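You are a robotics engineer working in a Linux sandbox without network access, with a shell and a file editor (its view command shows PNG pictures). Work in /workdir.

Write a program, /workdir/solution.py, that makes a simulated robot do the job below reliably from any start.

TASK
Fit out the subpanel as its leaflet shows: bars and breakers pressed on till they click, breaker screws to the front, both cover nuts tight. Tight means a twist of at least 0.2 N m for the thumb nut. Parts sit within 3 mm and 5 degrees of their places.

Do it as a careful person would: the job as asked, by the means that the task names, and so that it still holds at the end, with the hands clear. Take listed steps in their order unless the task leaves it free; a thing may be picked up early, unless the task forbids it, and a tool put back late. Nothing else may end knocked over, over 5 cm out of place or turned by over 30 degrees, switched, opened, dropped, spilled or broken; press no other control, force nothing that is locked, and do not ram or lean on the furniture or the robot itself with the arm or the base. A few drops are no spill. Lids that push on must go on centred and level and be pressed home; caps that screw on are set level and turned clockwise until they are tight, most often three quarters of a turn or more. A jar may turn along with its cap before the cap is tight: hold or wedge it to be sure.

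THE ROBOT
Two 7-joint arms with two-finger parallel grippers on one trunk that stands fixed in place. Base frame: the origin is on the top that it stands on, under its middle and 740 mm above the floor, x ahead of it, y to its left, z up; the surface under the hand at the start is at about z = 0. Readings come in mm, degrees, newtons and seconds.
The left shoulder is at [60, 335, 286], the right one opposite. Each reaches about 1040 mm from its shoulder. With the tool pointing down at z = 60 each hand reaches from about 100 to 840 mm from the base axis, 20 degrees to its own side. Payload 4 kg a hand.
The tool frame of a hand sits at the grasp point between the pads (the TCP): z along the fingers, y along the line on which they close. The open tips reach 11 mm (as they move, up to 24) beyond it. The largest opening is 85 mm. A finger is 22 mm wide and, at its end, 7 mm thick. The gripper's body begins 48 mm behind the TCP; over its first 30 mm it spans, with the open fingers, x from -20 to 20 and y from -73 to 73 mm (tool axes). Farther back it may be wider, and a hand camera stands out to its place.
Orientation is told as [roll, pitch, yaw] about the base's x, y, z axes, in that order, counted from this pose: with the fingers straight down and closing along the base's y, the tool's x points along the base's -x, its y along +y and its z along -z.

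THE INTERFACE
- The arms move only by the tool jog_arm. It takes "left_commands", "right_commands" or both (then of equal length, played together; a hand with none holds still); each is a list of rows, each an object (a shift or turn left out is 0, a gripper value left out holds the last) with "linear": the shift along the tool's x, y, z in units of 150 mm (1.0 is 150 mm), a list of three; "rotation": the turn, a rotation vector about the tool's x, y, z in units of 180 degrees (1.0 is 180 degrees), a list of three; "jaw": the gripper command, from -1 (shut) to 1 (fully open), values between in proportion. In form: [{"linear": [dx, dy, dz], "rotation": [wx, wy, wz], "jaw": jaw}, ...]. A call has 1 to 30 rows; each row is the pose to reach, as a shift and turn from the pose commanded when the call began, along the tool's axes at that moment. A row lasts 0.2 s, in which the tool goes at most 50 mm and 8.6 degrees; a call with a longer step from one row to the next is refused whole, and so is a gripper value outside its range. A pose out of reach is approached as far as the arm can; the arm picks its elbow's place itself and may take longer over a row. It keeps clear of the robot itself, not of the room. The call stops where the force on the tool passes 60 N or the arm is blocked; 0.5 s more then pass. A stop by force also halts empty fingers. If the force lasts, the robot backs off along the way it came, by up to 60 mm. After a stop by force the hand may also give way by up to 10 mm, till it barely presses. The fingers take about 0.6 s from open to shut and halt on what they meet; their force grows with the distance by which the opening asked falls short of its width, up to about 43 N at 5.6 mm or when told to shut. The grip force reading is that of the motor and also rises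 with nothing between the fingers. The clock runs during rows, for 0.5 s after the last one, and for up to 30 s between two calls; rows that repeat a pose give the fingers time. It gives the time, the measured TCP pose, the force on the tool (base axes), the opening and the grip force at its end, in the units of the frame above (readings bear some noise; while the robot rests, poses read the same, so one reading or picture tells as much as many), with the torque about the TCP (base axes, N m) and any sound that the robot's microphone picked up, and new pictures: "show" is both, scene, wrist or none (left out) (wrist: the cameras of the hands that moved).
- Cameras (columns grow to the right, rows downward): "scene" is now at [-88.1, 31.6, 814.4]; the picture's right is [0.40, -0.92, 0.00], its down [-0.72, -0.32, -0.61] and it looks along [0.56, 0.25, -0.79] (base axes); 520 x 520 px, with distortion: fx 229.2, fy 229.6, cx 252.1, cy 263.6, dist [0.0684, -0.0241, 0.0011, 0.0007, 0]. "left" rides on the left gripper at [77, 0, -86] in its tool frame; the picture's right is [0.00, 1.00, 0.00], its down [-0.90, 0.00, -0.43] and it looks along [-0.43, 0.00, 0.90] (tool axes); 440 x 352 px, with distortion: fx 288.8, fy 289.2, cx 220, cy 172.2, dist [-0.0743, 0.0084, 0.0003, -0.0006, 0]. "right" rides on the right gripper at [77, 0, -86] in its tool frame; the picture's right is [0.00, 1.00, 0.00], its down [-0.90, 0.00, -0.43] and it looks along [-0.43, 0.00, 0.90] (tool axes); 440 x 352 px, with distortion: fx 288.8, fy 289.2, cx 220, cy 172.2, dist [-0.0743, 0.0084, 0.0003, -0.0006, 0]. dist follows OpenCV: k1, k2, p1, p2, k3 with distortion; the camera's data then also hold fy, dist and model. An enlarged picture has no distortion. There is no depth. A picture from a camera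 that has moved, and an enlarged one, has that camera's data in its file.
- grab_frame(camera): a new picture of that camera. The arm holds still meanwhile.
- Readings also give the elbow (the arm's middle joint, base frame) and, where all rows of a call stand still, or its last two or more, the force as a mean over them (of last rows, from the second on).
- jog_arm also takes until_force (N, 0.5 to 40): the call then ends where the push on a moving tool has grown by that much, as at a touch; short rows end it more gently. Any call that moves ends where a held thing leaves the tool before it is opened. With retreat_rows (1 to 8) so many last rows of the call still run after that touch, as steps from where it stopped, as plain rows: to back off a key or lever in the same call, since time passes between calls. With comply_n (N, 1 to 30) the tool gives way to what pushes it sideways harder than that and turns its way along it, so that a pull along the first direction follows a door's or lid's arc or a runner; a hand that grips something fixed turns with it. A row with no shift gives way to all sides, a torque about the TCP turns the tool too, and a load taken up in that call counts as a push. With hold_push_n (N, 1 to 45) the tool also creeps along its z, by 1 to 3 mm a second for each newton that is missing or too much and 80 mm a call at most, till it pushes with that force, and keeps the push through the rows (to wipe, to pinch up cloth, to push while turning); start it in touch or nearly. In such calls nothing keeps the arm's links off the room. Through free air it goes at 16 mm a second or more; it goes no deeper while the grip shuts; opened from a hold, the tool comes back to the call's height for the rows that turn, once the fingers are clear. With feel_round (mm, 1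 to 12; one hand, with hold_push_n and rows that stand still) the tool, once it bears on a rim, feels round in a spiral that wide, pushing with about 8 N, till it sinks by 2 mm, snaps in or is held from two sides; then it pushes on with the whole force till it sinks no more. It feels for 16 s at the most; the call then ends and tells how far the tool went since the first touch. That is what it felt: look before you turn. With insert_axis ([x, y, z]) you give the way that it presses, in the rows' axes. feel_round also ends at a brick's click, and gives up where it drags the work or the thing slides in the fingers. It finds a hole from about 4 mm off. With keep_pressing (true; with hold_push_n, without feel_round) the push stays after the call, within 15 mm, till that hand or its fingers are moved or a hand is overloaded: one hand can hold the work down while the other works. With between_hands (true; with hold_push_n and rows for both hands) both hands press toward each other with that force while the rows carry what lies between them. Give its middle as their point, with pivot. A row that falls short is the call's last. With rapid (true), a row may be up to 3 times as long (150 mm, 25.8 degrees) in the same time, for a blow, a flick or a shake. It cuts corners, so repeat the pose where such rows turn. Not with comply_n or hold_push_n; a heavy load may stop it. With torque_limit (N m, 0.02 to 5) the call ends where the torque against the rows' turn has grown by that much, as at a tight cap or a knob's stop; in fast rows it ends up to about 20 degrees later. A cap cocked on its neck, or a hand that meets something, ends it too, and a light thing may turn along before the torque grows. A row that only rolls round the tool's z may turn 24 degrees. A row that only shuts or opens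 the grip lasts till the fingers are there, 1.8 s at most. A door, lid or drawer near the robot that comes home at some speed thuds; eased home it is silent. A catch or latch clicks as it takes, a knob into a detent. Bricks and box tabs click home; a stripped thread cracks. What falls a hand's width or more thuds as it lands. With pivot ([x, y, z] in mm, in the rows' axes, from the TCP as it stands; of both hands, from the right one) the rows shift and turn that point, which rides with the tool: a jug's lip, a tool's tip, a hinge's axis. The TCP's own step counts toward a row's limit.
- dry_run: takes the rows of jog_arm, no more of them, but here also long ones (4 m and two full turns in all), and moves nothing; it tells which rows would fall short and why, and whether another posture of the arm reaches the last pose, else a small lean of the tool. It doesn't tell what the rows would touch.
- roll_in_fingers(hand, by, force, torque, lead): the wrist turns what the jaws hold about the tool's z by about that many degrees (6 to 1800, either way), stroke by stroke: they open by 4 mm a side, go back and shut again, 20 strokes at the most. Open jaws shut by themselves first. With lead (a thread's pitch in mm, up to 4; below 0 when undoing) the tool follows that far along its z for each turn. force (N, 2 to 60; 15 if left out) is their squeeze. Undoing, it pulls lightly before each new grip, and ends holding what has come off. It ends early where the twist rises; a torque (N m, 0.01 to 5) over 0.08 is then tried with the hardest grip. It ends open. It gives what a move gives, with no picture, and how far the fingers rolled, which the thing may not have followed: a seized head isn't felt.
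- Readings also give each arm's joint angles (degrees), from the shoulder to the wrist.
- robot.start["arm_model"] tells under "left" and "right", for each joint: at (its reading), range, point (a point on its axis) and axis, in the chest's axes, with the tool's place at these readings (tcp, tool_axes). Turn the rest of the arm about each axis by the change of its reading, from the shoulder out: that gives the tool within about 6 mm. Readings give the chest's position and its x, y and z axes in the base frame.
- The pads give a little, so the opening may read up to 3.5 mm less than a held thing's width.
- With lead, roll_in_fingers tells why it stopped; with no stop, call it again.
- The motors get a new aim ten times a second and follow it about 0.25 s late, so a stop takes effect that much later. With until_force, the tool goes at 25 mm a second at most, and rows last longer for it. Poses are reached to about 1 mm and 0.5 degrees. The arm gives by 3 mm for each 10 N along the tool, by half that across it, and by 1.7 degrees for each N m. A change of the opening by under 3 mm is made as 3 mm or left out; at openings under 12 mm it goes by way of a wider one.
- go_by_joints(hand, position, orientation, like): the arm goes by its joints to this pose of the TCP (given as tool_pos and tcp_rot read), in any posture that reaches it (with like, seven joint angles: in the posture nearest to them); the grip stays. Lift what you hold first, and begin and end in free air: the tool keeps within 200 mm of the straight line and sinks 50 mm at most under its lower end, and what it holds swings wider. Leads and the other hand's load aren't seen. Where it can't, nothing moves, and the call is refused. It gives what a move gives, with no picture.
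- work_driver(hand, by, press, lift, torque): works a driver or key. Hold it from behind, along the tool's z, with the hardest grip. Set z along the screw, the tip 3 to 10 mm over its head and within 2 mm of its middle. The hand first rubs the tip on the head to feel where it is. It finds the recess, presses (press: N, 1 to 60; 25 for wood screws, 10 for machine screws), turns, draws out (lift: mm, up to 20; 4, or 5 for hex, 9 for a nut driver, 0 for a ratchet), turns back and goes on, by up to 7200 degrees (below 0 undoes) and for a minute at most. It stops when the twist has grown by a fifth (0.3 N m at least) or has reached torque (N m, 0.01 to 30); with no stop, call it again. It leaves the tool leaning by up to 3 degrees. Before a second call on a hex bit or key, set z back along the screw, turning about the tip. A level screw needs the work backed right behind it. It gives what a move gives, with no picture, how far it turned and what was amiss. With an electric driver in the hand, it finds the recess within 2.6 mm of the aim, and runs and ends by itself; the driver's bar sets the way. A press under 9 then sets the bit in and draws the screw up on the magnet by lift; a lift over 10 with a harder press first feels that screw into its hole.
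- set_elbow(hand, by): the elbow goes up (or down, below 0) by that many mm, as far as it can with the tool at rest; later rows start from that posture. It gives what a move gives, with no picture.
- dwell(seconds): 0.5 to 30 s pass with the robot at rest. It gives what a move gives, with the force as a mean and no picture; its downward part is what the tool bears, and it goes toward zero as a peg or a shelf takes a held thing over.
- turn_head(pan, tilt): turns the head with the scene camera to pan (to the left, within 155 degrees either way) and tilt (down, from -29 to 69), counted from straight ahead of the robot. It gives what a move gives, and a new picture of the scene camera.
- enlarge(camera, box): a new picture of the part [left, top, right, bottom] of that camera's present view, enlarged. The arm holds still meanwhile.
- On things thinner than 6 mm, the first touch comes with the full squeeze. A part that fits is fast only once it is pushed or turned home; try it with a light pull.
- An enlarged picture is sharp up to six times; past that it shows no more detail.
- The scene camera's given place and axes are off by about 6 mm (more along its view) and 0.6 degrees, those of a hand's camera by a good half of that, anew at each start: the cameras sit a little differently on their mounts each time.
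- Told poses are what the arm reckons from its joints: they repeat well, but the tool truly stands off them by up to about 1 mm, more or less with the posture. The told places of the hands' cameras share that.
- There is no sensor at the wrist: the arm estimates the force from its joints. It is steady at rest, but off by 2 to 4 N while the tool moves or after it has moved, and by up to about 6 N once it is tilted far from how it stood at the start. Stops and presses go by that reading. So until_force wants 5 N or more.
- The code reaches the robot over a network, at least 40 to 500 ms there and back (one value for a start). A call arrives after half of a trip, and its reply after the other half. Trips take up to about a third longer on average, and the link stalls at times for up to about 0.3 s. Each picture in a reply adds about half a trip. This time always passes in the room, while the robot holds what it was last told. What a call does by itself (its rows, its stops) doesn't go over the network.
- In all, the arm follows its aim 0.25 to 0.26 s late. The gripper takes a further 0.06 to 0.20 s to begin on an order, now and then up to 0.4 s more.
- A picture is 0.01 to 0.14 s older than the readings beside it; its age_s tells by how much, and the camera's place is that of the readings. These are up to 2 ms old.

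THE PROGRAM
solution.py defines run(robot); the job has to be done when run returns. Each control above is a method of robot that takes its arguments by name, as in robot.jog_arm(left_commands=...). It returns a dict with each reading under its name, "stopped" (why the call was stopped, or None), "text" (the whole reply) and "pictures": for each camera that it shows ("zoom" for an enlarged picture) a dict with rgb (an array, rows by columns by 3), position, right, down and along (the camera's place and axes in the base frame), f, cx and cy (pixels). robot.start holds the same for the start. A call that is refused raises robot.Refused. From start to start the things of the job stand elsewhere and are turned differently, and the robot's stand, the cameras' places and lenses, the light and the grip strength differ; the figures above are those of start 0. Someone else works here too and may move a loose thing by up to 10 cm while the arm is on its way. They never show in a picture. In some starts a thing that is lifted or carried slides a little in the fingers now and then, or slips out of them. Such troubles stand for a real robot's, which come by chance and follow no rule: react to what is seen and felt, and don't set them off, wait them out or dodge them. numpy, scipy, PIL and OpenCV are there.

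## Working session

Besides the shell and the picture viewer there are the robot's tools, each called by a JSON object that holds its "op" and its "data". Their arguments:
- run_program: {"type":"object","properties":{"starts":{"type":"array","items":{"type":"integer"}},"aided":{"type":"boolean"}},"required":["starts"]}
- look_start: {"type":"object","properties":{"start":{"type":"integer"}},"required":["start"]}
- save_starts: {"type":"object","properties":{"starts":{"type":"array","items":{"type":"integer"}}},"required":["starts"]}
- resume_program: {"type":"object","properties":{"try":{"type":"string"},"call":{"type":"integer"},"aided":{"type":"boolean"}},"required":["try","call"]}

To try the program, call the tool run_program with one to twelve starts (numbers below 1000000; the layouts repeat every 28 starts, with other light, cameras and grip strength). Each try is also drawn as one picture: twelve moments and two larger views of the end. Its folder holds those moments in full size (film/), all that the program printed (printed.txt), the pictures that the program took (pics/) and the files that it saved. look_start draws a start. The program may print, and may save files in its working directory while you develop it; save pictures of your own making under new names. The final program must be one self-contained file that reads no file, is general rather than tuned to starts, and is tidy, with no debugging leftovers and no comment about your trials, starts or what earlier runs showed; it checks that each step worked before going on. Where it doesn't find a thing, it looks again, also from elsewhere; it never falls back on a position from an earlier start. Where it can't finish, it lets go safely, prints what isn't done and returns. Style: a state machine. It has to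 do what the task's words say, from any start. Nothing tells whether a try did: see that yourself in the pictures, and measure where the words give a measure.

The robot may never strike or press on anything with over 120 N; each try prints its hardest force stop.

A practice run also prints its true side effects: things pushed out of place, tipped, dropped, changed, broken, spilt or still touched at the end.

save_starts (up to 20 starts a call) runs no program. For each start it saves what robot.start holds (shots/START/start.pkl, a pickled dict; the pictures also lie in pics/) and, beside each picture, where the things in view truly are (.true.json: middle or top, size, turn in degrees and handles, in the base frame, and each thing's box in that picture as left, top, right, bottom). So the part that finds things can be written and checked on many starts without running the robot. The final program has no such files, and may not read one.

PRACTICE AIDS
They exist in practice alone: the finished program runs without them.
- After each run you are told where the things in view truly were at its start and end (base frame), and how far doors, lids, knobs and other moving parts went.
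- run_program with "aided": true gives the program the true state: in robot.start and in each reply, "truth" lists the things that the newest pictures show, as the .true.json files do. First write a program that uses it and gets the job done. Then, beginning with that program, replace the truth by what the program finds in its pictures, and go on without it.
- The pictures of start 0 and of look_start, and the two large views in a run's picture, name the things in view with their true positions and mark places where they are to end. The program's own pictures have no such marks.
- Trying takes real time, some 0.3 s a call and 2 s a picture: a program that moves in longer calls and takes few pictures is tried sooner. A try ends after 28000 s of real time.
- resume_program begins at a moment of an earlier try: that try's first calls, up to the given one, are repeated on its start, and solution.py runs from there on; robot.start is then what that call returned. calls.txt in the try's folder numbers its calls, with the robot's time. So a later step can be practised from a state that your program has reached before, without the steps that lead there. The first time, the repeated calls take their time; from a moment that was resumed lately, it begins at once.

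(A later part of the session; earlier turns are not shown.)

```bash
cd /workdir/dev; cat p3.py p4.py
```

```text
# ---------------------------------------------------------------- finding and measuring

ON_TABLE = (20, 20, 0.4, 0.3, 0.3, 20)
FREE = (10, 10, 10, 4, 4, 4)
TABLE_LOW, TABLE_HIGH = (110, 50), (1090, 490)  # the left arm's part of the table
TABLE_X = np.arange(TABLE_LOW[0], TABLE_HIGH[0] + 40, 2.0)
GONE, SEEN, SURE, FIRM = 0.33, 0.46, 0.56, 0.68  # how well a part matches a picture
Sighting = namedtuple('Sighting', 'kind pose score in_sight')


def fit(shape, T, views, others, slack, reaches=(4, 2.5, 1.5, 0.8, 0.6), frame=None):
    """Moves a pose till the shape's edges lie on those in the views.

    slack tells how far it may plausibly shift (mm) and turn (degrees) along the axes of frame.
    Returns the pose and the share of the expected edges that were found there.
    """
    frame = pose(T[:3, 3]) if frame is None else frame
    inner, stiffness, x = inv(frame) @ T, 1 / np.square(np.asarray(slack, float)), np.zeros(6)

    def moved(x):
        return frame @ pose(x[:3], x[3:]) @ inner

    edges, built = [], None
    for reach in reaches:
        if built is None or np.abs(x - built).max() > 1.0:
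            edges, built = [Edges(view, shape, moved(x), others + view.hand) for view in views], x
            edges = [e for e in edges if len(e.points) > 3]
            if sum(len(e.points) for e in edges) < 12:
                return T, 0.0
        for e in edges:
            e.find(moved(x), reach)
        miss, *nudged = (np.concatenate([e.misses(moved(x + d)) for e in edges])
                         for d in np.vstack([np.zeros(6), 0.01 * np.eye(6)]))
        slope, step = (np.array(nudged) - miss).T / 0.01, np.zeros(6)
        pixel = np.concatenate([1 / e.scale for e in edges])
        found = np.concatenate([e.weight for e in edges])
        for width in (1.0, 0.6, 0.4, 0.3, 0.3):
            width = np.maximum(reach * width, 0.5 * pixel)
            weight = found / (1 + ((miss + slope @ step) / width) ** 2) ** 2 / np.maximum(0.4, pixel) ** 2
            normal = slope.T @ (slope * weight[:, None]) + np.diag(stiffness)
            step = -np.linalg.solve(normal, slope.T @ (weight * miss) + stiffness * x)
        x = x + step
    return moved(x), float(np.mean((found > 0) & (np.abs(miss + slope @ step) < np.maximum(0.45, 0.8 * pixel))))


def features(rgb, grey):
    """Lightness and two colour differences, on a log scale, against the table's grey."""
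    r, g, b = np.moveaxis(np.log((rgb + 12.0) / (np.asarray(grey) + 12.0)), -1, 0)
    return np.stack([(r + g + b) / 3, 1.1 * (r - b), 1.6 * (g - (r + b) / 2)], -1).astype(np.float32)


def likeness(seen, wanted):
    """Correlation of two lists of features, blind to overall brightness."""
    seen, wanted = (f - (f[:, 0].mean(), 0, 0) for f in (seen, wanted))
    return float((seen * wanted).sum() / np.sqrt(((seen ** 2).sum() + 0.003 * len(seen)) * (wanted ** 2).sum() + 1e-9))


def appearance(view, shape, T, others):
    """How well the picture's colours match the shape at a pose, and the share of it that is in sight."""
    corners = view.project(apply(T, shape.corners()))
    low, high = corners.min(0), corners.max(0)
    pad = 0.08 * (high - low).min() + 2
    gap = np.sqrt((high - low + 2 * pad).prod() / 2500)
    pixels = np.stack(np.meshgrid(*(np.arange(a - pad, b + pad, gap) for a, b in zip(low, high))), -1)
    rays = view.rays(pixels.reshape(-1, 2))
    alone, _, _ = shape.cast(apply(inv(T), view.origin), rays @ T[:3, :3])
    distance, colour = cast([(shape, T)] + others + view.hand, view.origin, rays)
    own = np.isfinite(alone).reshape(pixels.shape[:2])
    width = 2 * int(max(1, round(pad / gap))) + 1
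    near = cv2.dilate(own.astype(np.uint8), np.ones((width, width), np.uint8)).ravel() > 0
    clear = view.shows(pixels).ravel() & np.isfinite(colour[:, 0]) & ~(np.isfinite(alone) & (distance < alone - 0.5))
    if (own.ravel() & clear).sum() < 30:
        return 0.0, 0.0
    seen = features(view.sample(pixels).reshape(-1, 3)[near & clear], view.grey)
    wanted = features(colour[near & clear], TABLE)
    return likeness(seen * shape.weights, wanted * shape.weights), float(clear[own.ravel()].mean())


def settled(kind, T):
    """Where a fit should begin, and its slack: a part that rests on the table stays so."""
    rest = rest_near(kind, T)
    place = T @ inv(rest)
    if apply(T, SHAPES[kind].points)[:, 2].min() < 3 and place[2, 2] > 0.99:
        return flat(*place[:2, 3], yaw_of(place)) @ rest, ON_TABLE
    return T, FREE


def measure(view, kind, T, others, slack=None):
    """Fits a part near a pose, and scores how well its edges and colours match there."""
    T, slack = settled(kind, T) if slack is None else (T, slack)
    T, support = fit(SHAPES[kind], T, [view], others, slack)
    match, in_sight = appearance(view, SHAPES[kind], T, others)
    return Sighting(kind, T, float(np.sqrt(support * max(match, 0))), in_sight)


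def propped(view, seen, others):
    """Tries whether a part that matches poorly where it would rest flat is propped up on something instead."""
    shape, corners = SHAPES[seen.kind], apply(seen.pose, SHAPES[seen.kind].corners())
    top = np.array([*corners.mean(0)[:2], corners[:, 2].max()])

    def grounded(T):
        return pose((top - view.origin) * apply(T, shape.points)[:, 2].min() / (view.origin - top)[2]) @ T

    guesses = [grounded(pose(top, angle * axis) @ pose(-top) @ seen.pose)
               for axis in seen.pose[:3, :3].T if abs(axis[2]) < 0.5 for angle in (-36, -24, -12, 12, 24, 36)]
    guesses.sort(key=lambda T: -appearance(view, shape, T, others)[0])
    fits = (grounded(fit(shape, T, [view], others, FREE, (8, 6, 4, 2.5))[0]) for T in guesses[:4])
    best = max((measure(view, seen.kind, T, others) for T in fits), key=lambda sighting: sighting.score)
    return best if abs(apply(best.pose, shape.points)[:, 2].min()) < 4 and best.score > seen.score + 0.08 else seen


def toppled_bar(view, seen, others):
    """Tells where the ends of a bar on its side are, which way its foot faces and whether it rests on its screws."""
    def best(poses):
        return max((measure(view, seen.kind, T, others) for T in poses), key=lambda sighting: sighting.score)

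    T = best(seen.pose @ flat(along, 0, 0) for along in (-14, -7, 0, 7, 14)).pose
    base = flat(*apply(T, (0, 0, 6.5))[:2], yaw_of(T))
    return best(base @ flat(0, 0, turn) @ flat(0, -apply(rest, (0, 0, 6.5))[1], 0) @ rest
                for rest in resting_poses(seen.kind, True)[1:] for turn in (0, 180))


def identify(view, kind, T, others, fallen):
    """Measures a part, and tells it from its siblings and from itself turned end for end or shifted by a screw."""
    seen, family = measure(view, kind, T, others), FAMILY[kind]
    kinds = next((group for group in SIBLINGS if kind in group), (kind,))
    changes = [(0, 0, 0)] + {'bar': [(12, 0, 0), (-12, 0, 0)], 'nut': [], 'grommet': []}.get(family, [(0, 0, 180)])
    _, best, change = max((appearance(view, SHAPES[k], seen.pose @ flat(*change), others)[0], k, change)
                          for k in kinds for change in changes)
    if best != kind or any(change):
        seen = measure(view, best, seen.pose @ flat(*change), others)
    if family == 'bar' and up_in(T) != UPRIGHT:
        seen = toppled_bar(view, seen, others)
    return propped(view, seen, others) if fallen and family in ('breaker', 'bar') and 0.25 < seen.score < FIRM else seen


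def peaks(places, score, yaws, apart):
    """The peaks of a map of scores, the highest first: score, place and yaw."""
    while score.max() > 0.35:
        best = np.unravel_index(score.argmax(), score.shape)
        yield score[best], places[best], yaws[best]
        score[np.linalg.norm(places - places[best], axis=2) < apart] = 0


class Pattern:
    """What a kind of thing, resting in one way, looks like in a picture laid flat at the level of its top."""

    def __init__(self, kind, rest=np.eye(4)):
        self.kind, self.shape, self.rest = kind, SHAPES[kind], rest
        corners = apply(rest, self.shape.corners())
        self.height, self.radius = corners[:, 2].max(), np.linalg.norm(corners[:, :2], axis=1).max()
        self.cell = float(np.clip(self.radius / 28, 1.5, 4.0))
        self.level = self.height
        heights = self.draw(np.array([0, 0, 1e4]), 0, self.radius)[1]
        self.level = float(np.median(heights[heights > 0.1]))
        self.yaws = np.arange(0, PERIOD.get(kind, 360) if up_in(rest) == UPRIGHT else 360, np.clip(400 / self.radius, 3, 15))
        self.tops = {}

    def draw(self, eye, yaw, radius):
        line = np.arange(-int(radius / self.cell) - 2, int(radius / self.cell) + 3) * self.cell
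        x, y = np.meshgrid(line, line)
        rays = unit(np.c_[x.ravel(), y.ravel(), np.full(x.size, self.level)] - eye)
        distance, colour = cast([(self.shape, flat(0, 0, yaw) @ self.rest)], eye, rays)
        return colour.reshape(x.shape + (3,)), (eye[2] + distance * rays[:, 2]).reshape(x.shape)

    def template(self, yaw, eye=None):
        """Features and mask: of the top alone, or of all that an eye (placed against the thing) sees."""
        if eye is None and yaw in self.tops:
            return self.tops[yaw]
        lean = 0 if eye is None else self.level * np.hypot(*eye[:2]) / eye[2]
        colour, heights = self.draw(np.array([0, 0, 1e4]) if eye is None else eye, yaw, self.radius + lean)
        own = heights > (max(0.1, self.level - 11) if eye is None else 0.1)
        mask = cv2.dilate(own.astype(np.uint8), np.ones((5, 5), np.uint8)).astype(np.float32)
        wanted = features(cv2.GaussianBlur(colour, (3, 3), 0.6), TABLE) * self.shape.weights
        wanted[..., 0] -= wanted[..., 0][mask > 0].mean()
        wanted *= mask[..., None]
        result = wanted / np.sqrt((wanted ** 2).sum() + 1e-9), mask
        if eye is None:
            self.tops[yaw] = result
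        return result

    def scores(self, view, low, high, yaws, eye=None, known=None):
        """The best correlation and its yaw for each place between two corners, with known things taken out."""
        templates = [self.template(yaw, eye) for yaw in yaws]
        half = len(templates[0][1]) // 2
        x, y = np.meshgrid(*(a + self.cell * np.arange(-half, int((b - a) / self.cell) + half + 1)
                             for a, b in zip(low, high)))
        grid = np.dstack([x, y, np.full(x.shape, self.level)])
        seen = view.laid_flat(grid, self.cell)
        if known:
            distance, colour = cast(known, view.origin, unit(grid - view.origin).reshape(-1, 3))
            hidden = distance.reshape(x.shape) < np.linalg.norm(grid - view.origin, axis=2) + 2
            seen -= np.nan_to_num(features(colour, TABLE)).reshape(seen.shape)
            seen[cv2.dilate(hidden.astype(np.uint8), np.ones((3, 3), np.uint8)) > 0] = 0
        seen *= self.shape.weights
        light, power = np.ascontiguousarray(seen[..., 0]), (seen ** 2).sum(2)
        stack = []
        for wanted, mask in templates:
            count = mask.sum()
            spread = (cv2.matchTemplate(power, mask, cv2.TM_CCORR)
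                      - cv2.matchTemplate(light, mask, cv2.TM_CCORR) ** 2 / count)
            stack.append(cv2.matchTemplate(seen, wanted, cv2.TM_CCORR) / np.sqrt(np.abs(spread) + 0.006 * count))
        inner = (slice(half, -half),) * 2
        return np.dstack([x, y])[inner], np.max(stack, 0), np.asarray(yaws)[np.argmax(stack, 0)]

    def search(self, view, most, known=(), closed=(), possible=bool):
        """Likely poses on the table, each with its score, where no known or closed thing is in the way."""
        low, high = TABLE_LOW, TABLE_HIGH
        footprint = view.on_level(np.array([(0, 0), (1, 0), (0, 1), (1, 1)]) * view.size, self.level)[:, :2]
        if (view.rays(np.array([(0, 0), (1, 0), (0, 1), (1, 1)]) * view.size)[:, 2] < -0.1).all():
            low, high = np.maximum(low, footprint.min(0)), np.minimum(high, footprint.max(0))
        if (np.subtract(high, low) < 2).any():
            return []
        places, score, yaws = self.scores(view, low, high, self.yaws)
        likely = score > 0.35
        tops = np.c_[places[likely], np.full(likely.sum(), self.level)] - view.origin
        score[likely] *= cast([*known, *closed], view.origin, unit(tops))[0] > np.linalg.norm(tops, axis=1) + 0.6 * self.level
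        found, vague = [], self.radius < 25
        for _, place, yaw in islice(peaks(places, score, yaws, max(20, 0.5 * self.radius)), most + 6 * vague):
            turns, reach = (self.yaws, 24) if vague else (yaw + np.array([-5.0, 0, 5, 175, 180, 185]), 15)
            near = peaks(*self.scores(view, place - reach, place + reach, turns, view.origin - (*place, 0), known), 4)
            guesses = ((close, flat(*at, turn) @ self.rest) for close, at, turn in islice(near, 12) if close > 0.4)
            found += islice(filter(possible, guesses), 1)
        return sorted(found, key=lambda guess: -guess[0])[:most + 3 * vague]


@lru_cache(None)
def patterns(kind, fallen):
    """One pattern serves for two opposite sides."""
    return [Pattern(kind, rest) for rest in resting_poses(kind, fallen) if min(up_in(rest)) >= 0]


def leaflet_foot(view, things):
    """For each x, how far left the large pale sheets that stand at the right side reach."""
    x, y = np.meshgrid(TABLE_X, np.arange(-40, 130, 2.0))
    grid = np.dstack([x, y, 0 * x])
    light = view.laid_flat(grid, 2)[..., 0]
    rays = unit(grid - view.origin).reshape(-1, 3)
    hidden = cast(things, view.origin, rays)[0].reshape(x.shape) < np.linalg.norm(grid - view.origin, axis=2) - 0.5
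    pale = (light > 0.14) & (cv2.dilate(hidden.astype(np.uint8), np.ones((7, 7), np.uint8)) == 0)
    pale = cv2.morphologyEx(pale.astype(np.uint8), cv2.MORPH_OPEN, np.ones((2, 9), np.uint8))
    sheets = np.zeros(x.shape, np.uint8)
    for contour in cv2.findContours(pale, cv2.RETR_EXTERNAL, cv2.CHAIN_APPROX_SIMPLE)[0]:
        if cv2.contourArea(cv2.convexHull(contour)) > 700:
            cv2.fillConvexPoly(sheets, cv2.convexHull(contour), 1)
    return np.where(sheets > 0, y, -1e3).max(0)


def calibrate(views, box):
    """The camera's true seat on the hand and the box's pose, from views of the box from several sides."""
    seen = []
    for view in views:
        T, support = fit(SHAPES['box'], box, [view], [], FREE, (9, 6, 4, 2.5, 1.5, 1, 0.7))
        if support > 0.45:
            seen.append((view.told, inv(view.pose) @ T))
    if len(seen) < 3:
        return None
    marks = np.array([(x, y, z) for x in (-100, 100) for y in (-100, 100) for z in (0, 200)], float)

    def misses(x):
        mount, T = pose(x[:3], x[3:6]), box @ pose(x[6:9], x[9:])
        gaps = [(apply(told @ mount @ local, marks) - apply(T, marks)).ravel() / 0.8 for told, local in seen]
        return np.concatenate(gaps + [x[:3] / 4, x[3:6] / 0.5, [T[2, 3] / 0.05], T[2, :2] / 0.003])

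    x = least_squares(misses, np.zeros(12), loss='soft_l1').x
    return pose(x[:3], x[3:6]), box @ pose(x[6:9], x[9:])


# ---------------------------------------------------------------- the arm

FINGERS_DOWN = np.diag([1.0, -1.0, -1.0])
TOLD_AXES = np.diag([-1.0, 1.0, -1.0])  # the tool's axes where roll, pitch and yaw read zero
SHOULDER = np.array([60.0, 335.0, 286.0])
UPPER_ARM, FOREARM = 420.8, 313.3
WRIST = (0, 0, -309.5)  # in the tool's frame
FULL_OPENING = 85.0


def stance(spin, lean=(0, 0)):
    """Tool orientation: spun about the vertical from fingers down and camera ahead, then leant (degrees about x, y)."""
    return (pose(turn=(*lean, 0)) @ flat(0, 0, spin))[:3, :3] @ FINGERS_DOWN


def spin_and_lean(T):
    z = T[:3, 2]
    lean = unit(np.array([z[1], -z[0]])) * np.degrees(np.arccos(np.clip(-z[2], -1, 1)))
    return yaw_of(pose(turn=(*lean, 0))[:3, :3].T @ T[:3, :3] @ FINGERS_DOWN), lean


def bearing(T):
    return np.degrees(np.arctan2(T[1, 3] - SHOULDER[1], T[0, 3] - SHOULDER[0]))


def raised(T, by):
    return pose((0, 0, by)) @ T


def tip_of(opening):
    """How far the finger tips reach beyond the TCP."""
    return 24.3 - 0.94 * (57.15 - np.sqrt(57.15 ** 2 - (opening / 2 - 4.9) ** 2))


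def finger_shape(opening):
    """What the fingers hide from the hand's camera."""
    s, tip, half = Shape(), tip_of(opening), opening / 2
    for side in (-1, 1):
        s.block((-12.5, 12.5), (side * (half - 1.5), side * (half + 9)), (tip - 40, tip + 1.5), UNKNOWN, edges=None)
        s.block((-10, 10), (side * half, side * (half + 15)), (tip - 40, tip - 5), UNKNOWN, edges=None)
        s.block((-20, 20), (side * (half - 1.5), side * (half + 35)), (tip - 75, tip - 35), UNKNOWN, edges=None)
    return s


class Trouble(Exception):
    """A step went wrong in a way that a fresh attempt may mend."""


class Arm:
    """The left arm with its gripper and camera."""

    def __init__(self, robot):
        self.robot, self.clicks, self.grey = robot, 0, None
        self.note(robot.dwell(seconds=0.5))
        self.aim = self.tool
        self.lens = robot.grab_frame(camera='left')['pictures']['left']
        self.mount = np.eye(4)
        self.seat = inv(self.tool) @ View(self.lens, self.mount, []).told

    @staticmethod
    def told_pose(reply, hand):
        turn = Rotation.from_euler('xyz', reply[hand + '_tcp_rot'], degrees=True).as_matrix()
        return pose(reply[hand + '_tool_pos'], turn @ TOLD_AXES)

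    def note(self, reply):
        self.reply, self.tool = reply, self.told_pose(reply, 'left')
        self.opening, self.force = reply['left_width'], np.array(reply['left_force'], float)
        self.clicks += any(line.startswith('heard') and ('snap' in line or 'click' in line)
                           for line in reply['text'].splitlines())

    def call(self, name, aim=None, **arguments):
        """Gives an order that ends at some aim; returns why it was stopped, or None."""
        try:
            self.note(getattr(self.robot, name)(**arguments))
        except self.robot.Refused as refusal:
            raise Trouble(f'{name} was refused: {refusal}') from refusal
        self.aim = self.tool if self.reply['stopped'] else self.aim if aim is None else aim
        return self.reply['stopped']

    def jog(self, poses, opening=None, touch=None):
        """Plays poses as rows; tells whether a touch of so many newtons ended them."""
        for first in range(0, len(poses), 30):
            rows, back = [], inv(self.aim)
            for T in poses[first:first + 30]:
                rows.append({'linear': list((back @ T)[:3, 3] / 150), 'rotation': list(turn_of(back @ T) / 180)})
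                if opening is not None:
                    rows[-1]['jaw'] = float(np.clip(2 * opening / FULL_OPENING - 1, -1, 1))
            stopped = self.call('jog_arm', T, left_commands=rows, **({'until_force': touch} if touch else {}))
            if stopped and not (touch and 'as was asked' in stopped):
                raise Trouble(stopped)
            if stopped:
                return True
        return False

    @staticmethod
    def line(start, end, step):
        """Poses along a straight line; the tool spins the way that the wrist allows."""
        (spin0, lean0), (spin1, lean1) = spin_and_lean(start), spin_and_lean(end)
        spin0, spin1 = (bearing(T) + wrap(spin - bearing(T)) for T, spin in ((start, spin0), (end, spin1)))
        turn = abs(spin1 - spin0) + np.linalg.norm(lean1 - lean0)
        count = int(max(np.linalg.norm(end[:3, 3] - start[:3, 3]) / step, turn / 8)) + 1
        return [pose(start[:3, 3] + k * (end - start)[:3, 3], stance(spin0 + k * (spin1 - spin0), lean0 + k * (lean1 - lean0)))
                for k in np.arange(1, count + 1) / count]

    def go(self, *targets, step=45, opening=None, touch=None):
        poses = [T for start, end in zip((self.aim,) + targets, targets) for T in self.line(start, end, step)]
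        return self.jog(poses + poses[-1:], opening, touch)

    def shift(self, by, step, touch=None):
        return self.go(pose(by) @ self.aim, step=step, touch=touch)

    def press(self, line, depth):
        """Sinks the aim on an upright line, with allowance for how the arm bows outward under the load."""
        z = self.aim[2, 3] - depth
        bow = 0.32 * max(self.tool[2, 3] - z, 0) * unit((line - SHOULDER)[:2])
        self.go(pose((*line[:2] - bow, z), self.aim[:3, :3]), step=2)

    def trim(self, target, point=(0, 0, 0), within=0.6):
        """Nudges the arm through free air till the measured tool, at one of its points, is where the target has it."""
        for _ in range(3):
            miss, turn = apply(target, point) - apply(self.tool, point), turn_of(target @ inv(self.tool))
            if np.linalg.norm(miss[:2]) < within and abs(miss[2]) < 1.2 and np.abs(turn).max() < 0.6:
                return
            pivot, turn = apply(self.aim, point), turn.clip(-2, 2) * (np.abs(turn) > 0.3)
            if self.jog([pose(pivot + 0.8 * miss.clip(-3, 3), 0.8 * turn) @ pose(-pivot) @ self.aim] * 2, touch=8):
                return

    def grip(self, opening):
        self.jog([self.aim] * 2, opening)

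    def look(self, points=None):
        """A picture from the hand, enlarged round some points if they are given."""
        size = np.array(self.lens['rgb'].shape[1::-1])
        low, high = 0 * size, size
        if points is not None:
            local = apply(inv(self.tool @ self.seat @ self.mount), points)
            xy = local[:, :2] / np.maximum(local[:, 2:], 20)
            xy = xy * (1 + self.lens['dist'][0] * np.minimum((xy ** 2).sum(1, keepdims=True), 1))
            pixels = xy * self.lens['f'] + (self.lens['cx'], self.lens['cy'])
            low, high = pixels.min(0).clip(0, size), pixels.max(0).clip(0, size)
        span = (size * np.clip(((high - low) / size).max(), 0.18, 1.0)).astype(int)
        corner = ((low + high - span) / 2).clip(0, size - span).astype(int)
        picture = self.robot.enlarge(camera='left', box=[int(v) for v in (*corner, *(corner + span))])['pictures']['zoom']
        view = View(picture, self.mount, [(finger_shape(self.opening), self.tool)], None if points is None else self.grey)
        self.grey = view.grey
        return view

    def gazing(self, point, distance, spin, tilt):
        """The tool's pose from which the camera looks at a point."""
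        turn = stance(spin) @ pose(turn=(0, tilt, 0))[:3, :3]
        return pose(point - turn @ apply(self.seat, (0, 0, distance)), turn)

    def park_right_arm(self):
        """Lifts the other hand and takes it out of the way."""
        for to in (None, (380, -330)):
            T = self.told_pose(self.reply, 'right')
            way = T[:3, :3].T @ (np.array([*(to or T[:2, 3]), 420]) - T[:3, 3])
            count = int(np.linalg.norm(way) / 40) + 1
            self.call('jog_arm', right_commands=[{'linear': list(way * (k + 1) / count / 150)} for k in range(count)])

    def twisted(self):
        """Whether the wrist has flipped over or wound up, or the elbow has swung aside."""
        joints = self.reply['left_joint angles']
        return joints[5] < 0 or abs(joints[4]) > 90 or abs(joints[2]) > 45 or abs(joints[6]) > 150

    def untwist(self):
        """Takes the arm into its plain posture, high over the table, where the wrist is nearly straight."""
        plain = pose((780, SHOULDER[1], 370), stance(0, (0, -45)))
        self.go(raised(self.aim, max(260 - self.aim[2, 3], 0)), plain)
        angles = Rotation.from_matrix(plain[:3, :3] @ TOLD_AXES).as_euler('xyz', degrees=True)
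        with suppress(Trouble):
            self.call('go_by_joints', hand='left', position=list(plain[:3, 3]), orientation=list(angles),
                      like=[0, 30, 0, 80, 0, 25, 0])
        self.aim = self.tool

    def feel_for_hole(self):
        """Lets the hand search round for the way down; tells how far aside that took it."""
        start = self.tool
        self.call('jog_arm', left_commands=[{}] * 3, hold_push_n=8, feel_round=4, insert_axis=list(-self.aim[2, :3]))
        self.aim = self.tool
        return np.linalg.norm((self.tool - start)[:2, 3])
```

```bash
cd /workdir/dev; cat p5.py
```

```text
# ---------------------------------------------------------------- planning

FAR = 10.0            # gaps are told up to this size
TIGHT = 2.2           # least gap that a grasp may leave to other things
LEAFLET_SLOPE = 0.33  # how far a standing leaflet leans back for each mm of height

# lean: most that the hand may lean when it fits the part; aside: most that it may hold it off its middle;
# entry: height over the seat where the guides begin; guided: height below which it is surely between them;
# rest: height where it comes to rest without turning; push: the hardest that it is pressed
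Fitting = namedtuple('Fitting', 'lean aside entry guided rest push clicks')
FITTING = {'grommet': Fitting(31, 6, 28, 22, 0, 45, False), 'bar': Fitting(21, 12, 9, 6, 0, 51, True),
           'breaker': Fitting(31, 5, 9.6, 5.5, 0, 51, True), 'cover': Fitting(51, 3, 16.4, 6, 0, 12, False),
           'nut': Fitting(4, 2, 11.1, 8.6, 6, 8, False)}
Move = namedtuple('Move', 'purpose part grasp width opening goal shift', defaults=[None])


def grip_sites(kind):
    """Where pads can close on a part: a frame between two faces (y runs across), their gap and size, a handicap."""
    def level(turn, width, half, bottom, top, handicap, y=0):
        return flat(0, y, turn, (bottom + top) / 2), width, half, (top - bottom) / 2, handicap

    def plumb(height, half_x, half_y):
        return pose((0, 0, height / 2), (90, 0, 0)), height, half_x, half_y, 1

    if kind == 'grommet':
        return [level(0, 12.9, 15.9, 0, 27, 0), level(90, 31.9, 6.4, 0, 27, 1), plumb(27, 15.9, 6.4)]
    if kind == 'nut':
        return [level(turn, 25.6, 1, 0, 16, 0) for turn in range(0, 180, 30)] + [plumb(16, 6, 6)]
    if kind == 'cover':
        return [level(turn, 21.5, 1, 9.5, 23.5, 0.03 * abs(turn), 28) for turn in (0, -30, 30)]
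    if FAMILY[kind] == 'bar':
        return [level(0, 15.2, 55, 0, 13.1, 0), level(0, 8.8, 48, 13.1, 22.1, 2), plumb(22.4, 48, 7.6)]
    half = SHAPES[kind].high[0, 0]
    corner, across = np.degrees(np.arctan2(half, 21.95)), 2 * np.hypot(half, 21.95)
    return [level(0, 43.9, half, 41, 58, 0), level(90, 2 * half, 30, 0, 58, 2), level(0, 74.9, half, 0, 40, 4),
            level(corner, across, 1, 41, 58, 3), level(-corner, across, 1, 41, 58, 3), plumb(58, half, 22)]


def pad_places(face):
    """Ways to lay a pad on an upright face, given as points: tilt, the tip's place, how far off the middle, cost."""
    face = face[face[:, 1] > face[:, 1].max() - 30.1]
    (left, bottom), (right, top) = face.min(0), face.max(0)
    middle, narrow = (left + right) / 2, right - left < 4
    offsets = np.arange(-5, 6) * 9.0 if right - left > 48 else np.arange(-6, 7, 2) if narrow else np.arange(-12, 13, 2)
    rises = (2.5, 11) if top - bottom > 25 else (2.5,) if top - bottom > 8 else (-7,)
    for tilt, offset, rise in product(range(-70, 71, 5), offsets, rises):
        s, c = np.sin(np.radians(tilt)), np.cos(np.radians(tilt))
        tip = np.array([middle + offset + 9 * s, bottom + rise + 11 * abs(s)])
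        touch = face[(np.abs((face - tip) @ (c, s)) < 10) & ((face - tip) @ (s, -c) < -0.5)]
        spread = np.sqrt(touch.var(0).sum()) if len(touch) > 3 else 0
        if spread >= 2.3:
            aside = abs(touch[:, 0].mean() - middle) + narrow * abs(offset)
            cost = 0.03 * abs(tilt) + 0.05 * max(-tilt, 0) + 0.15 * aside - 0.7 * min(spread, 6) - 0.02 * rise
            yield tilt, tip, aside, cost


@lru_cache(None)
def grasps(kind, up=UPRIGHT):
    """All grasps on a part that rests with some side up, the best first: the tool's pose in the part's frame and more.

    The direct ones would do to fit a part that stands, or to stand up one that lies.
    """
    shape, standing, up, rows = SHAPES[kind], up == UPRIGHT, unit(np.array(up, float)), []
    floor = 0 if standing else (shape.points @ up).min()
    for site, width, half_x, half_z, handicap in grip_sites(kind):
        x, across, z = up @ site[:3, :3]
        if abs(across) > 0.3 or (standing and handicap > 3):
            continue
        face = [(u, 0, v) for u in np.linspace(-half_x, half_x, int(half_x) + 2) for v in np.linspace(-half_z, half_z, 14)]
        for flip in (0, 180):
            frame = pose(turn=(0, np.degrees(np.arctan2(x, z)), 0)) @ flat(0, 0, flip)
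            tilt, tip, aside, cost = zip(*pad_places(apply(inv(frame), face)[:, ::2]))
            tools = site @ frame @ np.array([pose((u, 0, v), stance(0, (0, -angle))) for angle, (u, v) in zip(tilt, tip)])
            tools = tools @ pose((0, 0, -tip_of(width)))
            hands = placed(tools, hand_points(width, width + 4))
            free = ((hands @ up).min(1) > floor + 1.2) & (gaps(hands, [(shape, np.eye(4))])[:, 0] > 1.2)
            if standing:
                direct = (handicap < 1) & (np.array(aside) <= FITTING[FAMILY[kind]].aside)
            else:
                direct = (np.abs(tools[:, 2, 1]) < 0.05) & (tools[:, 2, 2] < -0.3) & (hands[..., 2].min(1) > 2)
            rows += [(cost[k] + handicap + (play < 7), tools[k], width, play, direct[k])
                     for k in np.flatnonzero(free) for play in (7, 4) if width + 2 * play <= FULL_OPENING]
    rows = sorted(rows, key=lambda row: row[0]) or [(np.inf, np.eye(4), 0, 0, False)]
    cost, tool, width, play, direct = (np.array(column) for column in zip(*rows))
    return SimpleNamespace(cost=cost, tool=tool, width=width, play=play, direct=direct)


@lru_cache(None)
def hand_points(width, opening):
    """Points over the gripper, its camera and the wrist, in the tool's frame, with the tips as far out as at a width."""
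    tip, half, points = tip_of(width), opening / 2, []
    depths = [0, 5, 5.6, 36, 40, 46, 54, tip + 68, tip + 95]
    for depth in [0, 2.5, 5.6, *np.arange(9, 55, 4), *np.arange(60, tip + 95, 7)]:
        wide = np.interp(depth, depths, [11, 11, 11, 11.5, 12.5, 14, 15.5, 20, 20])
        outer = np.interp(depth, depths, [*half + np.array([7.5, 7.5, 13, 14.5, 18, 30, 35]), max(68, half + 31), 62])
        back = wide - 3.5 * (5 < depth < 38)
        inner = half * (depth < tip + 48)
        ring = [(x, outer) for x in (-back, -back / 2, 0, back / 2, back)] + [(0, inner)]
        ring += [(x, y) for x in (-wide, wide) for y in np.arange(inner, outer - 2 * (back < wide), 7.4)]
        points += [(x, side * y, tip - depth) for x, y in ring for side in (-1, 1)]
    for z in np.arange(-85, -330, -14):
        radius = 41 if z > -135 else 49
        points += [(radius * np.cos(a), radius * np.sin(a), z) for a in np.arange(20) * np.pi / 10]
    for xs, y, zs in (((-56, -38), 18, (-77, -119)), ((58, 99), 24, (-78, -119)), ((40, 79), 46, (-138, -165))):
        points += product(np.linspace(*xs, 3), np.linspace(-y, y, 5), np.linspace(*zs, 5))
    return np.array(points, np.float32)


def outline(shape):
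    """Points along the edges of a shape's solids."""
    return shape.points[::2].astype(np.float32)


def placed(poses, points):
    poses = np.asarray(poses, np.float32).reshape(-1, 4, 4)
    return points @ poses[:, :3, :3].transpose(0, 2, 1) + poses[:, None, :3, 3]


def gaps(clouds, things):
    """The least distance from each cloud of points to each thing."""
    owner, _ = low_enough = np.nonzero(clouds[..., 2] < 100)
    points, result = clouds[low_enough], np.full((len(clouds), len(things)), FAR)
    for k, (shape, T) in enumerate(things):
        bounds = apply(T, shape.corners(FAR)).astype(np.float32)
        near = np.flatnonzero((points[:, 0] > bounds[:, 0].min()) & (points[:, 0] < bounds[:, 0].max()))
        near = near[((points[near] > bounds.min(0)) & (points[near] < bounds.max(0))).all(1)]
        local, distance = apply(inv(T), points[near]), np.full(len(near), FAR)
        for low, high, is_round in zip(shape.low, shape.high, shape.round):
            if (high - low).min() > 0.6:
                off = local - local.clip(low, high)
                if is_round:
                    off[:, 0] = np.linalg.norm((local - (low + high) / 2)[:, :2], axis=1) - (high - low)[0] / 2
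                    off[:, :2] = np.maximum(off[:, :2], 0) * (1, 0)
                distance = np.minimum(distance, np.linalg.norm(off, axis=1))
        np.minimum.at(result[:, k], owner[near], distance)
    return result


def strain(poses):
    """How hard tool poses are on the arm's reach and on the wrist's spin and bend: infinite is beyond them."""
    wrist = poses[..., :3, 3] + poses[..., :3, :3] @ WRIST - SHOULDER
    distance = np.linalg.norm(wrist, axis=-1)
    x, z = poses[..., :3, 0], poses[..., :3, 2]
    level = x[..., :2] + z[..., :2] * (x[..., 2] / np.maximum(1 - z[..., 2], 0.1))[..., None]
    way = poses[..., :2, 3] - SHOULDER[:2]
    spin = np.abs(wrap(np.degrees(np.arctan2(level[..., 1], level[..., 0]) - np.arctan2(way[..., 1], way[..., 0]))))
    ahead = (z[..., :2] * unit(wrist[..., :2])).sum(-1)
    droop = np.arccos(((distance ** 2 + FOREARM ** 2 - UPPER_ARM ** 2) / (2 * distance * FOREARM)).clip(-1, 1))
    droop -= np.arcsin(wrist[..., 2] / distance)
    bend = np.degrees(np.arctan2(-z[..., 2], ahead) - droop)
    cost = np.maximum(distance - 700, 0) / 10 + np.maximum(285 - distance, 0) / 10 + spin / 120
    cost += ((15 - bend) / 5).clip(0, 3)
    return np.where((distance > 262) & (distance < 723) & (spin < 140) & (z[..., 2] < -0.3) & (bend < 110), cost, np.inf)


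def hull_shape():
    """The box as things outside it have to mind it: solid, with its studs and the lugs that hold it down."""
    s = Shape()
    s.block((-165, 165), (-90, 90), (0, RIM), UNKNOWN, edges=None)
    s.block((-184, 184), (-75, 75), (0, 5), UNKNOWN, edges=None)
    for x in (-147, 147):
        s.disc(x, 45, 4, (0, 70), UNKNOWN, 0)
    return s


class World:
    """What is known to stand on the table, and the plans that follow from it."""

    HULL = hull_shape()

    def __init__(self, box):
        self.box, self.loose, self.fitted = box, [], []
        self.avoid, self.mistaken = [], []  # places that were no good to put things; parts that weren't there
        self.leaflet_foot = np.full(len(TABLE_X), -1e3)

    def things(self, *but):
        """All that a picture can show."""
        return [(SHAPES['box'], self.box)] + self.fitted + [(p.shape, p.pose) for p in self.loose if p not in but]

    def in_box(self, points, margin=0):
        return (np.abs(apply(inv(self.box), points)[..., :2]) < (165 + margin, 90 + margin)).all(-1)

    def confirm(self, view, part, fallen):
        """Measures a part anew, or forgets it if it has gone; tells whether the view showed its place."""
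        others = self.things(part)
        in_sight = appearance(view, part.shape, part.pose, others)[1]
        if in_sight < 0.55:
            return False
        seen = identify(view, part.kind, part.pose, others, fallen)
        found = seen.score > (SEEN if seen.kind == part.kind and in_sight > 0.75 else FIRM)
        if found:
            part.kind, part.pose = seen.kind, seen.pose
        if found or in_sight > 0.75:
            part.score = seen.score
        if part.score < GONE:
            self.loose.remove(part)
        return True

    def possible(self, kind, T):
        """Whether the fixed things leave room for a part at a pose, and no close look has ruled it out."""
        if any(p.kind == kind and np.linalg.norm((p.pose - T)[:3, 3]) < 8 for p in self.mistaken):
            return False
        part = Part(kind, T)
        fixed = [(SHAPES['box'] if self.in_box(part.middle, -9) else self.HULL, self.box)] + self.fitted
        return gaps(part.core(0.85) + (0, 0, 5), fixed).min() > 0

    def rivals(self, part):
        """The known loose parts that stand where this one would."""
        return list(compress(self.loose, gaps(part.core(0.7), [(p.shape, p.pose) for p in self.loose])[0] <= 0))

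    def discover(self, view, kind, needed, fallen):
        """Looks for the parts of a kind that aren't firmly known; of two in one place the better seen stays."""
        firm = [p for p in self.loose if p.score > FIRM]
        lacking = needed - sum(p.kind == kind for p in firm)
        known, closed = self.things(*(p for p in self.loose if p not in firm)), [(self.HULL, self.box)] * (not fallen)
        guesses = [guess for pattern in patterns(kind, fallen) if lacking > 0
                   for guess in pattern.search(view, lacking + 2, known, closed, lambda g: self.possible(kind, g[1]))]
        for _, T in sorted(guesses, key=lambda guess: -guess[0]):
            rivals = self.rivals(Part(kind, T))
            if any(p.claim > FIRM + 0.07 for p in rivals):
                continue
            seen = identify(view, kind, T, self.things(*rivals), fallen)
            backward = PERIOD.get(kind) == 180 and up_in(seen.pose) == UPRIGHT and seen.pose[0, 0] < 0
            part = Part(seen.kind, seen.pose @ flat(0, 0, 180 * backward), seen.score)
            rivals = self.rivals(part)
            better = seen.score > (FIRM if self.in_box(part.middle) else SURE) and all(part.claim > p.claim for p in rivals)
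            if better and seen.in_sight > 0.85 and self.possible(part.kind, part.pose):
                self.loose = [p for p in self.loose if p not in rivals] + [part]
                for rival in (p for p in rivals if p.kind == part.kind):
                    rival.pose, rival.score, self.loose[-1] = part.pose, part.score, rival

    def take_in(self, view, needed, fallen=False):
        """Brings what is known up to date with a view; needed counts the loose parts by kind."""
        shown = [part for part in list(self.loose) if self.confirm(view, part, fallen)]
        for kind in sorted(needed, key=lambda k: -np.ptp(SHAPES[k].corners(), axis=0).prod()):
            undoubted = sum(p.kind == kind and (p.score > FIRM or p not in shown) for p in self.loose)
            self.discover(view, kind, needed[kind], fallen and undoubted < needed[kind])
        ranked = sorted(self.loose, key=lambda p: -p.score)
        self.loose = [p for k, p in enumerate(ranked) if sum(q.kind == p.kind for q in ranked[:k]) < needed[p.kind]]

    def rule_out(self, part):
        self.loose = [p for p in self.loose if p is not part]
        self.mistaken.append(part)

    def note_leaflets(self, views):
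        self.leaflet_foot = np.max([leaflet_foot(view, self.things()) for view in views], 0)
        for part in self.loose:
            x, y, _ = apply(part.pose, part.shape.corners()).T
            self.leaflet_foot[(TABLE_X > x.min()) & (TABLE_X < x.max()) & (self.leaflet_foot > y.min())] = y.min()

    def leaflet_gap(self, clouds):
        foot = self.leaflet_foot[((clouds[..., 0] - TABLE_X[0]) / 2).astype(int).clip(0, len(TABLE_X) - 1)]
        return (clouds[..., 1] - foot + LEAFLET_SLOPE * clouds[..., 2]).min(-1) - 3

    def room(self, clouds, others, inside=False):
        """The gap from each cloud to all that is fixed, and to each of some loose parts."""
        fixed = [(SHAPES['box'] if inside else self.HULL, self.box)] + self.fitted
        table = gaps(clouds, fixed + [(p.shape, p.pose) for p in others])
        least = np.minimum(table[:, :len(fixed)].min(1), self.leaflet_gap(clouds))
        return np.where(clouds[..., 2].min(1) > 0.7, least, 0), table[:, len(fixed):]

    def hand_room(self, tools, widths, openings, others, inside=False):
        fixed, loose = np.zeros(len(tools)), np.zeros((len(tools), len(others)))
        for width, opening in set(zip(widths, openings)):
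            chosen = np.flatnonzero((widths == width) & (openings == opening))
            for rows in np.array_split(chosen, len(chosen) // 300 + 1):
                fixed[rows], loose[rows] = self.room(placed(tools[rows], hand_points(width, opening)), others, inside)
        return fixed, loose

    def outward(self, point):
        """The level direction that leads away from the box's nearest wall."""
        local = apply(inv(self.box), point)[:2]
        axis = np.argmax(np.abs(local) - (165, 90))
        return self.box[:3, axis] * np.sign(local[axis])

    def escape(self, part):
        """The sideways shift that a part needs before it can rise past the box and all that juts out from it."""
        if self.in_box(part.middle, 3):
            return np.zeros(3)
        sweep = placed([raised(part.pose, z) for z in range(10, 60, 8)], outline(part.shape))
        gap = gaps(sweep.reshape(1, -1, 3), [(self.HULL, self.box)] + self.fitted).min()
        return self.outward(part.middle) * (7 if gap < 0.5 else max(3 - gap, 0))

    def seated(self, kind, seat, grasp):
        """The pose in which a part sits right; a nut is turned so as to ask no spin of the hand."""
        goal = self.box @ seat
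        return goal @ flat(0, 0, -spin_and_lean(goal @ grasp)[0]) if kind == 'nut' else goal

    def can_fit(self, kind, seat, tools, widths, least=1.3):
        """Which grasps let the hand take a part right into its seat and open there."""
        ends = np.array([self.seated(kind, seat, tool) @ tool for tool in tools])
        upright = -ends[:, 2, 2] > np.cos(np.radians(FITTING[FAMILY[kind]].lean + 6 * (least < 1)))
        able = upright & np.isfinite(strain(ends) + strain(raised(ends, 70)))
        for play in (0, 4.5):
            able[able] = self.hand_room(ends[able], widths[able], widths[able] + 2 * play, [], True)[0] >= least
        return able

    def direct_grasps(self, kind, seat):
        table = grasps(kind)
        able = table.direct & (-table.tool[:, 2, 2] > np.cos(np.radians(FITTING[FAMILY[kind]].lean)))
        able[able] = self.can_fit(kind, seat, table.tool[able], table.width[able])
        return able

    def pick_options(self, part, allowed=None):
        """Grasps that the arm can reach and the fixed things leave free: index, cost, gap to each other loose part."""
        table, others = part.grasps, [p for p in self.loose if p is not part]
        tools = part.pose @ table.tool
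        cost = table.cost + np.maximum(strain(tools), strain(raised(tools, 90 - tools[:, 2, 3].min().clip(20, 50))))
        for failed in part.failed:
            cost += 3 * (np.abs(table.tool - failed)[:, :3, :3].max((1, 2)) < 0.2)
        able = np.isfinite(cost) & (np.abs(tools[:, 2, 1]) < 0.45) & (True if allowed is None else allowed)
        index = np.flatnonzero(able)[np.argsort(cost[able])][:1500]
        width, opening = table.width[index], table.width[index] + 2 * table.play[index]
        inside, escape = self.in_box(part.middle, 3), self.escape(part)
        fixed, loose = self.hand_room(tools[index], width, opening, others, inside)
        if escape.any():
            loose = np.minimum(loose, self.hand_room(pose(escape) @ tools[index], width, width, others)[1])
        free = fixed >= TIGHT
        cost = cost[index] + 12 / np.minimum(fixed, loose.min(1, initial=FAR)).clip(TIGHT, FAR)
        order = np.flatnonzero(free)[np.argsort(cost[free])]
        return index[order], cost[order], loose[order], others

    def move(self, purpose, part, index, goal):
        table = part.grasps
        return Move(purpose, part, table.tool[index], table.width[index], table.width[index] + 2 * table.play[index], goal)

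    def free_places(self, part, rest):
        """Poses beside the box where a part, resting so, has room for the grasp that is to follow, each with a cost."""
        others, table = [p for p in self.loose if p is not part], grasps(part.kind, up_in(rest))
        standing = up_in(rest) == UPRIGHT
        spots = [(x, y) for x in range(-200, 271, 18) for y in range(-135, 217, 18) if abs(x) > 180 or abs(y) > 105]
        spots = [spot for spot in spots if all(np.linalg.norm(apply(self.box, (*spot, 0)) - bad) > 45 for bad in self.avoid)]
        yaws = range(-90, 91, 45) if standing else range(-180, 180, 45)
        places = np.array([self.box @ flat(x, y, yaw) @ rest for x, y in spots for yaw in yaws])
        plain = np.argmax(table.direct & (table.play == 7) & (table.tool[:, 0, 0] > (0.99 if standing else -2)))
        tool, width = table.tool[plain], table.width[plain]
        cost = np.maximum(strain(places @ tool), strain(raised(places @ tool, 60)))
        cost += np.tile(np.abs(yaws), len(spots)) / 60 * standing
        places, cost = places[np.isfinite(cost)], cost[np.isfinite(cost)]
        for points in (outline(part.shape) + 2 * rest[2, :3], apply(tool, hand_points(width, width + (14 if standing else 30)))):
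            fixed, loose = self.room(placed(places, points.astype(np.float32)), others)
            gap = np.minimum(fixed, loose.min(1, initial=FAR))
            places, cost = places[gap > 5], cost[gap > 5] + 20 / gap[gap > 5]
        return places, cost

    def put_down(self, part, grasp, width, places, cost):
        """The best of some places to set down a part that is held so, or None."""
        tools, others = places @ grasp, [p for p in self.loose if p is not part]
        cost = cost + np.maximum(strain(tools), strain(raised(tools, 80)))
        index = np.flatnonzero(np.isfinite(cost))
        widths = np.full(len(index), width)
        fixed, loose = self.hand_room(tools[index], widths, widths + 12, others)
        gap = np.minimum(fixed, loose.min(1, initial=FAR))
        index, gap = index[gap > 3], gap[gap > 3]
        return places[index[np.argmin(cost[index] + 20 / gap)]] if len(index) else None

    def restage(self, part, away_from=None):
        """A move that stands a part where it can be grasped well, or else lays it so; or takes it out of another's way."""
        index, _, loose, _ = self.pick_options(part)
        index, table = index[loose.min(1, initial=FAR) >= TIGHT], part.grasps
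        aims = [(np.eye(4), index)]
        if not part.upright:
            aims = [(np.eye(4), index[table.direct[index]]), (rest_near(part.kind, part.pose), index)]
        for rest, index in (aim for aim in aims if len(aim[1])):
            (places, cost), tried = self.free_places(part, rest), []
            if away_from is None:
                cost = cost + np.linalg.norm(places[:, :3, 3] - part.middle, axis=1) / 250
            else:
                cost = cost - np.linalg.norm(places[:, :3, 3] - away_from.middle, axis=1).clip(0, 330) / 40
            for k in index:
                if len(tried) < 12 and all(np.abs(table.tool[k] - tool)[:3, :3].max() > 0.15 for tool in tried):
                    tried.append(table.tool[k])
                    goal = self.put_down(part, table.tool[k], table.width[k], places, cost)
                    if goal is not None:
                        return self.move('set down', part, k, goal)
        return None

    def strokes(self, part, spots, shift, goal):
        """Ways to take a part to a goal under shut finger tips that bear on one of some spots and shift.

        Returns the moves that the fixed things leave free, and the gap from each to each other loose part.
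        """
        others, heading = [p for p in self.loose if p is not part], np.degrees(np.arctan2(shift[1], shift[0]))
        hands = [pose(turn=stance(heading + spin)) for spin in (0, 180)]
        hands += [flat(0, 0, bearing(part.pose) + turn) @ pose(turn=stance(0, (0, -tilt))) @ pose((11, 0, 0))
                  for tilt in (25, 40, 50, 58, 66) for turn in (0, -20, 20) if shift[2] == 0]
        tools = np.array([pose(spot) @ hand @ pose((0, 0, -tip_of(0))) for hand in hands for spot in spots])
        tools = tools[np.isfinite(strain(tools) + strain(raised(tools, 70)) + strain(pose(shift) @ tools))][:60]
        steps = np.linspace(0, 1, int(np.linalg.norm(shift) / 7) + 2)
        fixed, loose = self.room(np.hstack([placed(pose(shift * k) @ tools, hand_points(0, 0)) for k in steps]), others)
        bodies = placed([pose((part.pose - goal)[:3, 3] * k) @ goal for k in steps[:-2]], outline(part.shape))
        loose = np.minimum(loose, 2 * gaps(bodies.reshape(1, -1, 3), [(p.shape, p.pose) for p in others]))
        free = (fixed >= TIGHT) & (self.room(placed(raised(goal, 2), outline(part.shape)), [])[0][0] > 5)
        return [Move('stroke', part, inv(part.pose) @ tool, 0, 0, goal, shift) for tool in tools[free]], loose[free]

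    def drags(self, part):
        """Ways to draw a part straight off the box's wall, or else toward the open ground before the box."""
        top, middle = apply(part.pose, part.shape.points)[:, 2].max(), apply(part.pose, part.shape.corners().mean(0) * (1, 1, 0.7))
        out, home = self.outward(middle), unit((apply(self.box, (0, 170, 0)) - middle) * (1, 1, 0))
        distance = (np.abs(apply(inv(self.box), middle)[:2]) - (165, 90)).max()
        gap = gaps(placed(raised(part.pose, 8), outline(part.shape)), [(self.HULL, self.box)]).min()
        ways = [(apply(flat(0, 0, turn), 50 * home), [0 * home, 10 * home, 20 * home]) for turn in (0, -35, 35, -70, 70)]
        if distance < 50 or gap < FAR:
            offsets = [out * v + np.cross(UPRIGHT, out) * u for u in (0, -10, 10, -20, 20, -30, 30) for v in (0, 3, 6)]
            ways.insert(0, (out * max(54 - distance, 12 - gap, 8), offsets))
        moves, loose = [], np.zeros((0, len(self.loose) - 1))
        for shift, offsets in ways:
            spots = (middle + offsets) * (1, 1, 0) + (0, 0, top)
            spots = spots[gaps(spots[:, None], [(part.shape, part.pose)])[:, 0] < FAR]
            if len(spots) and (middle + shift)[1] < TABLE_HIGH[1] - 50:
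                more, swept = self.strokes(part, spots, shift, pose(shift) @ part.pose)
                moves, loose = moves + more, np.vstack([loose, swept])
        return moves, loose

    def roll_upright(self, part):
        """A stroke that tips a bar on its side back over the edge of its foot, or None."""
        if FAMILY[part.kind] != 'bar' or part.pose[2, 1] < 0.9 or self.in_box(part.middle):
            return None
        edge, way = apply(part.pose, (0, 7.6, 0)), unit(-part.pose[:3, 2] * (1, 1, 0))
        rocking = 1.7 * (edge[2] - 15.2)  # how far the edge travels till a bar that rests on its screws lies flat
        spots = [edge + 7.5 * way + u * part.pose[:3, 0] for u in (0, -12, 12, -24, 24)]
        goal = flat(*(edge + (rocking + 5) * way)[:2], wrap(yaw_of(part.pose), 180))
        moves, loose = self.strokes(part, spots, (22 + rocking) * way - (0, 0, edge[2] - 8.2), goal)
        return next(compress(moves, loose.min(1, initial=FAR) >= TIGHT), None)

    def make_way(self, part, wanted, depth=3):
        """A move that helps a part that can't be grasped: one that takes a neighbour off, or draws it to a better place."""
        _, cost, loose, others = self.pick_options(part)
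        drags, swept = self.drags(part) if part.kind != 'cover' and not self.in_box(part.middle) else ([], loose[:0])
        drag = next(compress(drags, swept.min(1, initial=FAR) >= TIGHT), None)
        if not len(cost):
            cost, loose = np.arange(len(drags)) / 20, swept
            if drag:
                return drag
        blocked = loose < TIGHT
        for pattern in list(dict.fromkeys(map(tuple, blocked[np.argsort(cost + 10 * blocked.sum(1))])))[:4]:
            for blocker in (p for p, in_way in zip(others, pattern) if in_way and p.kind != 'cover' and p is not wanted):
                move = self.restage(blocker, wanted) or (depth > 1 and self.make_way(blocker, wanted, depth - 1))
                if move:
                    return move
        return drag

    def plan(self, kind, seat):
        """The next move toward fitting a part of some kind, or None."""
        parts = sorted((p for p in self.loose if p.kind == kind), key=lambda p: np.linalg.norm(p.middle - SHOULDER))
        direct = self.direct_grasps(kind, seat)
        for part in (p for p in parts if p.upright):
            index, _, loose, _ = self.pick_options(part, direct)
            for k in index[loose.min(1, initial=FAR) >= TIGHT][:1]:
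                return self.move('fit', part, k, self.seated(kind, seat, part.grasps.tool[k]))
        moves = chain(map(self.roll_upright, parts), (self.restage(p) for p in parts if kind != 'cover'),
                      (self.make_way(p, p) for p in parts))
        return next(filter(None, moves), None)
```

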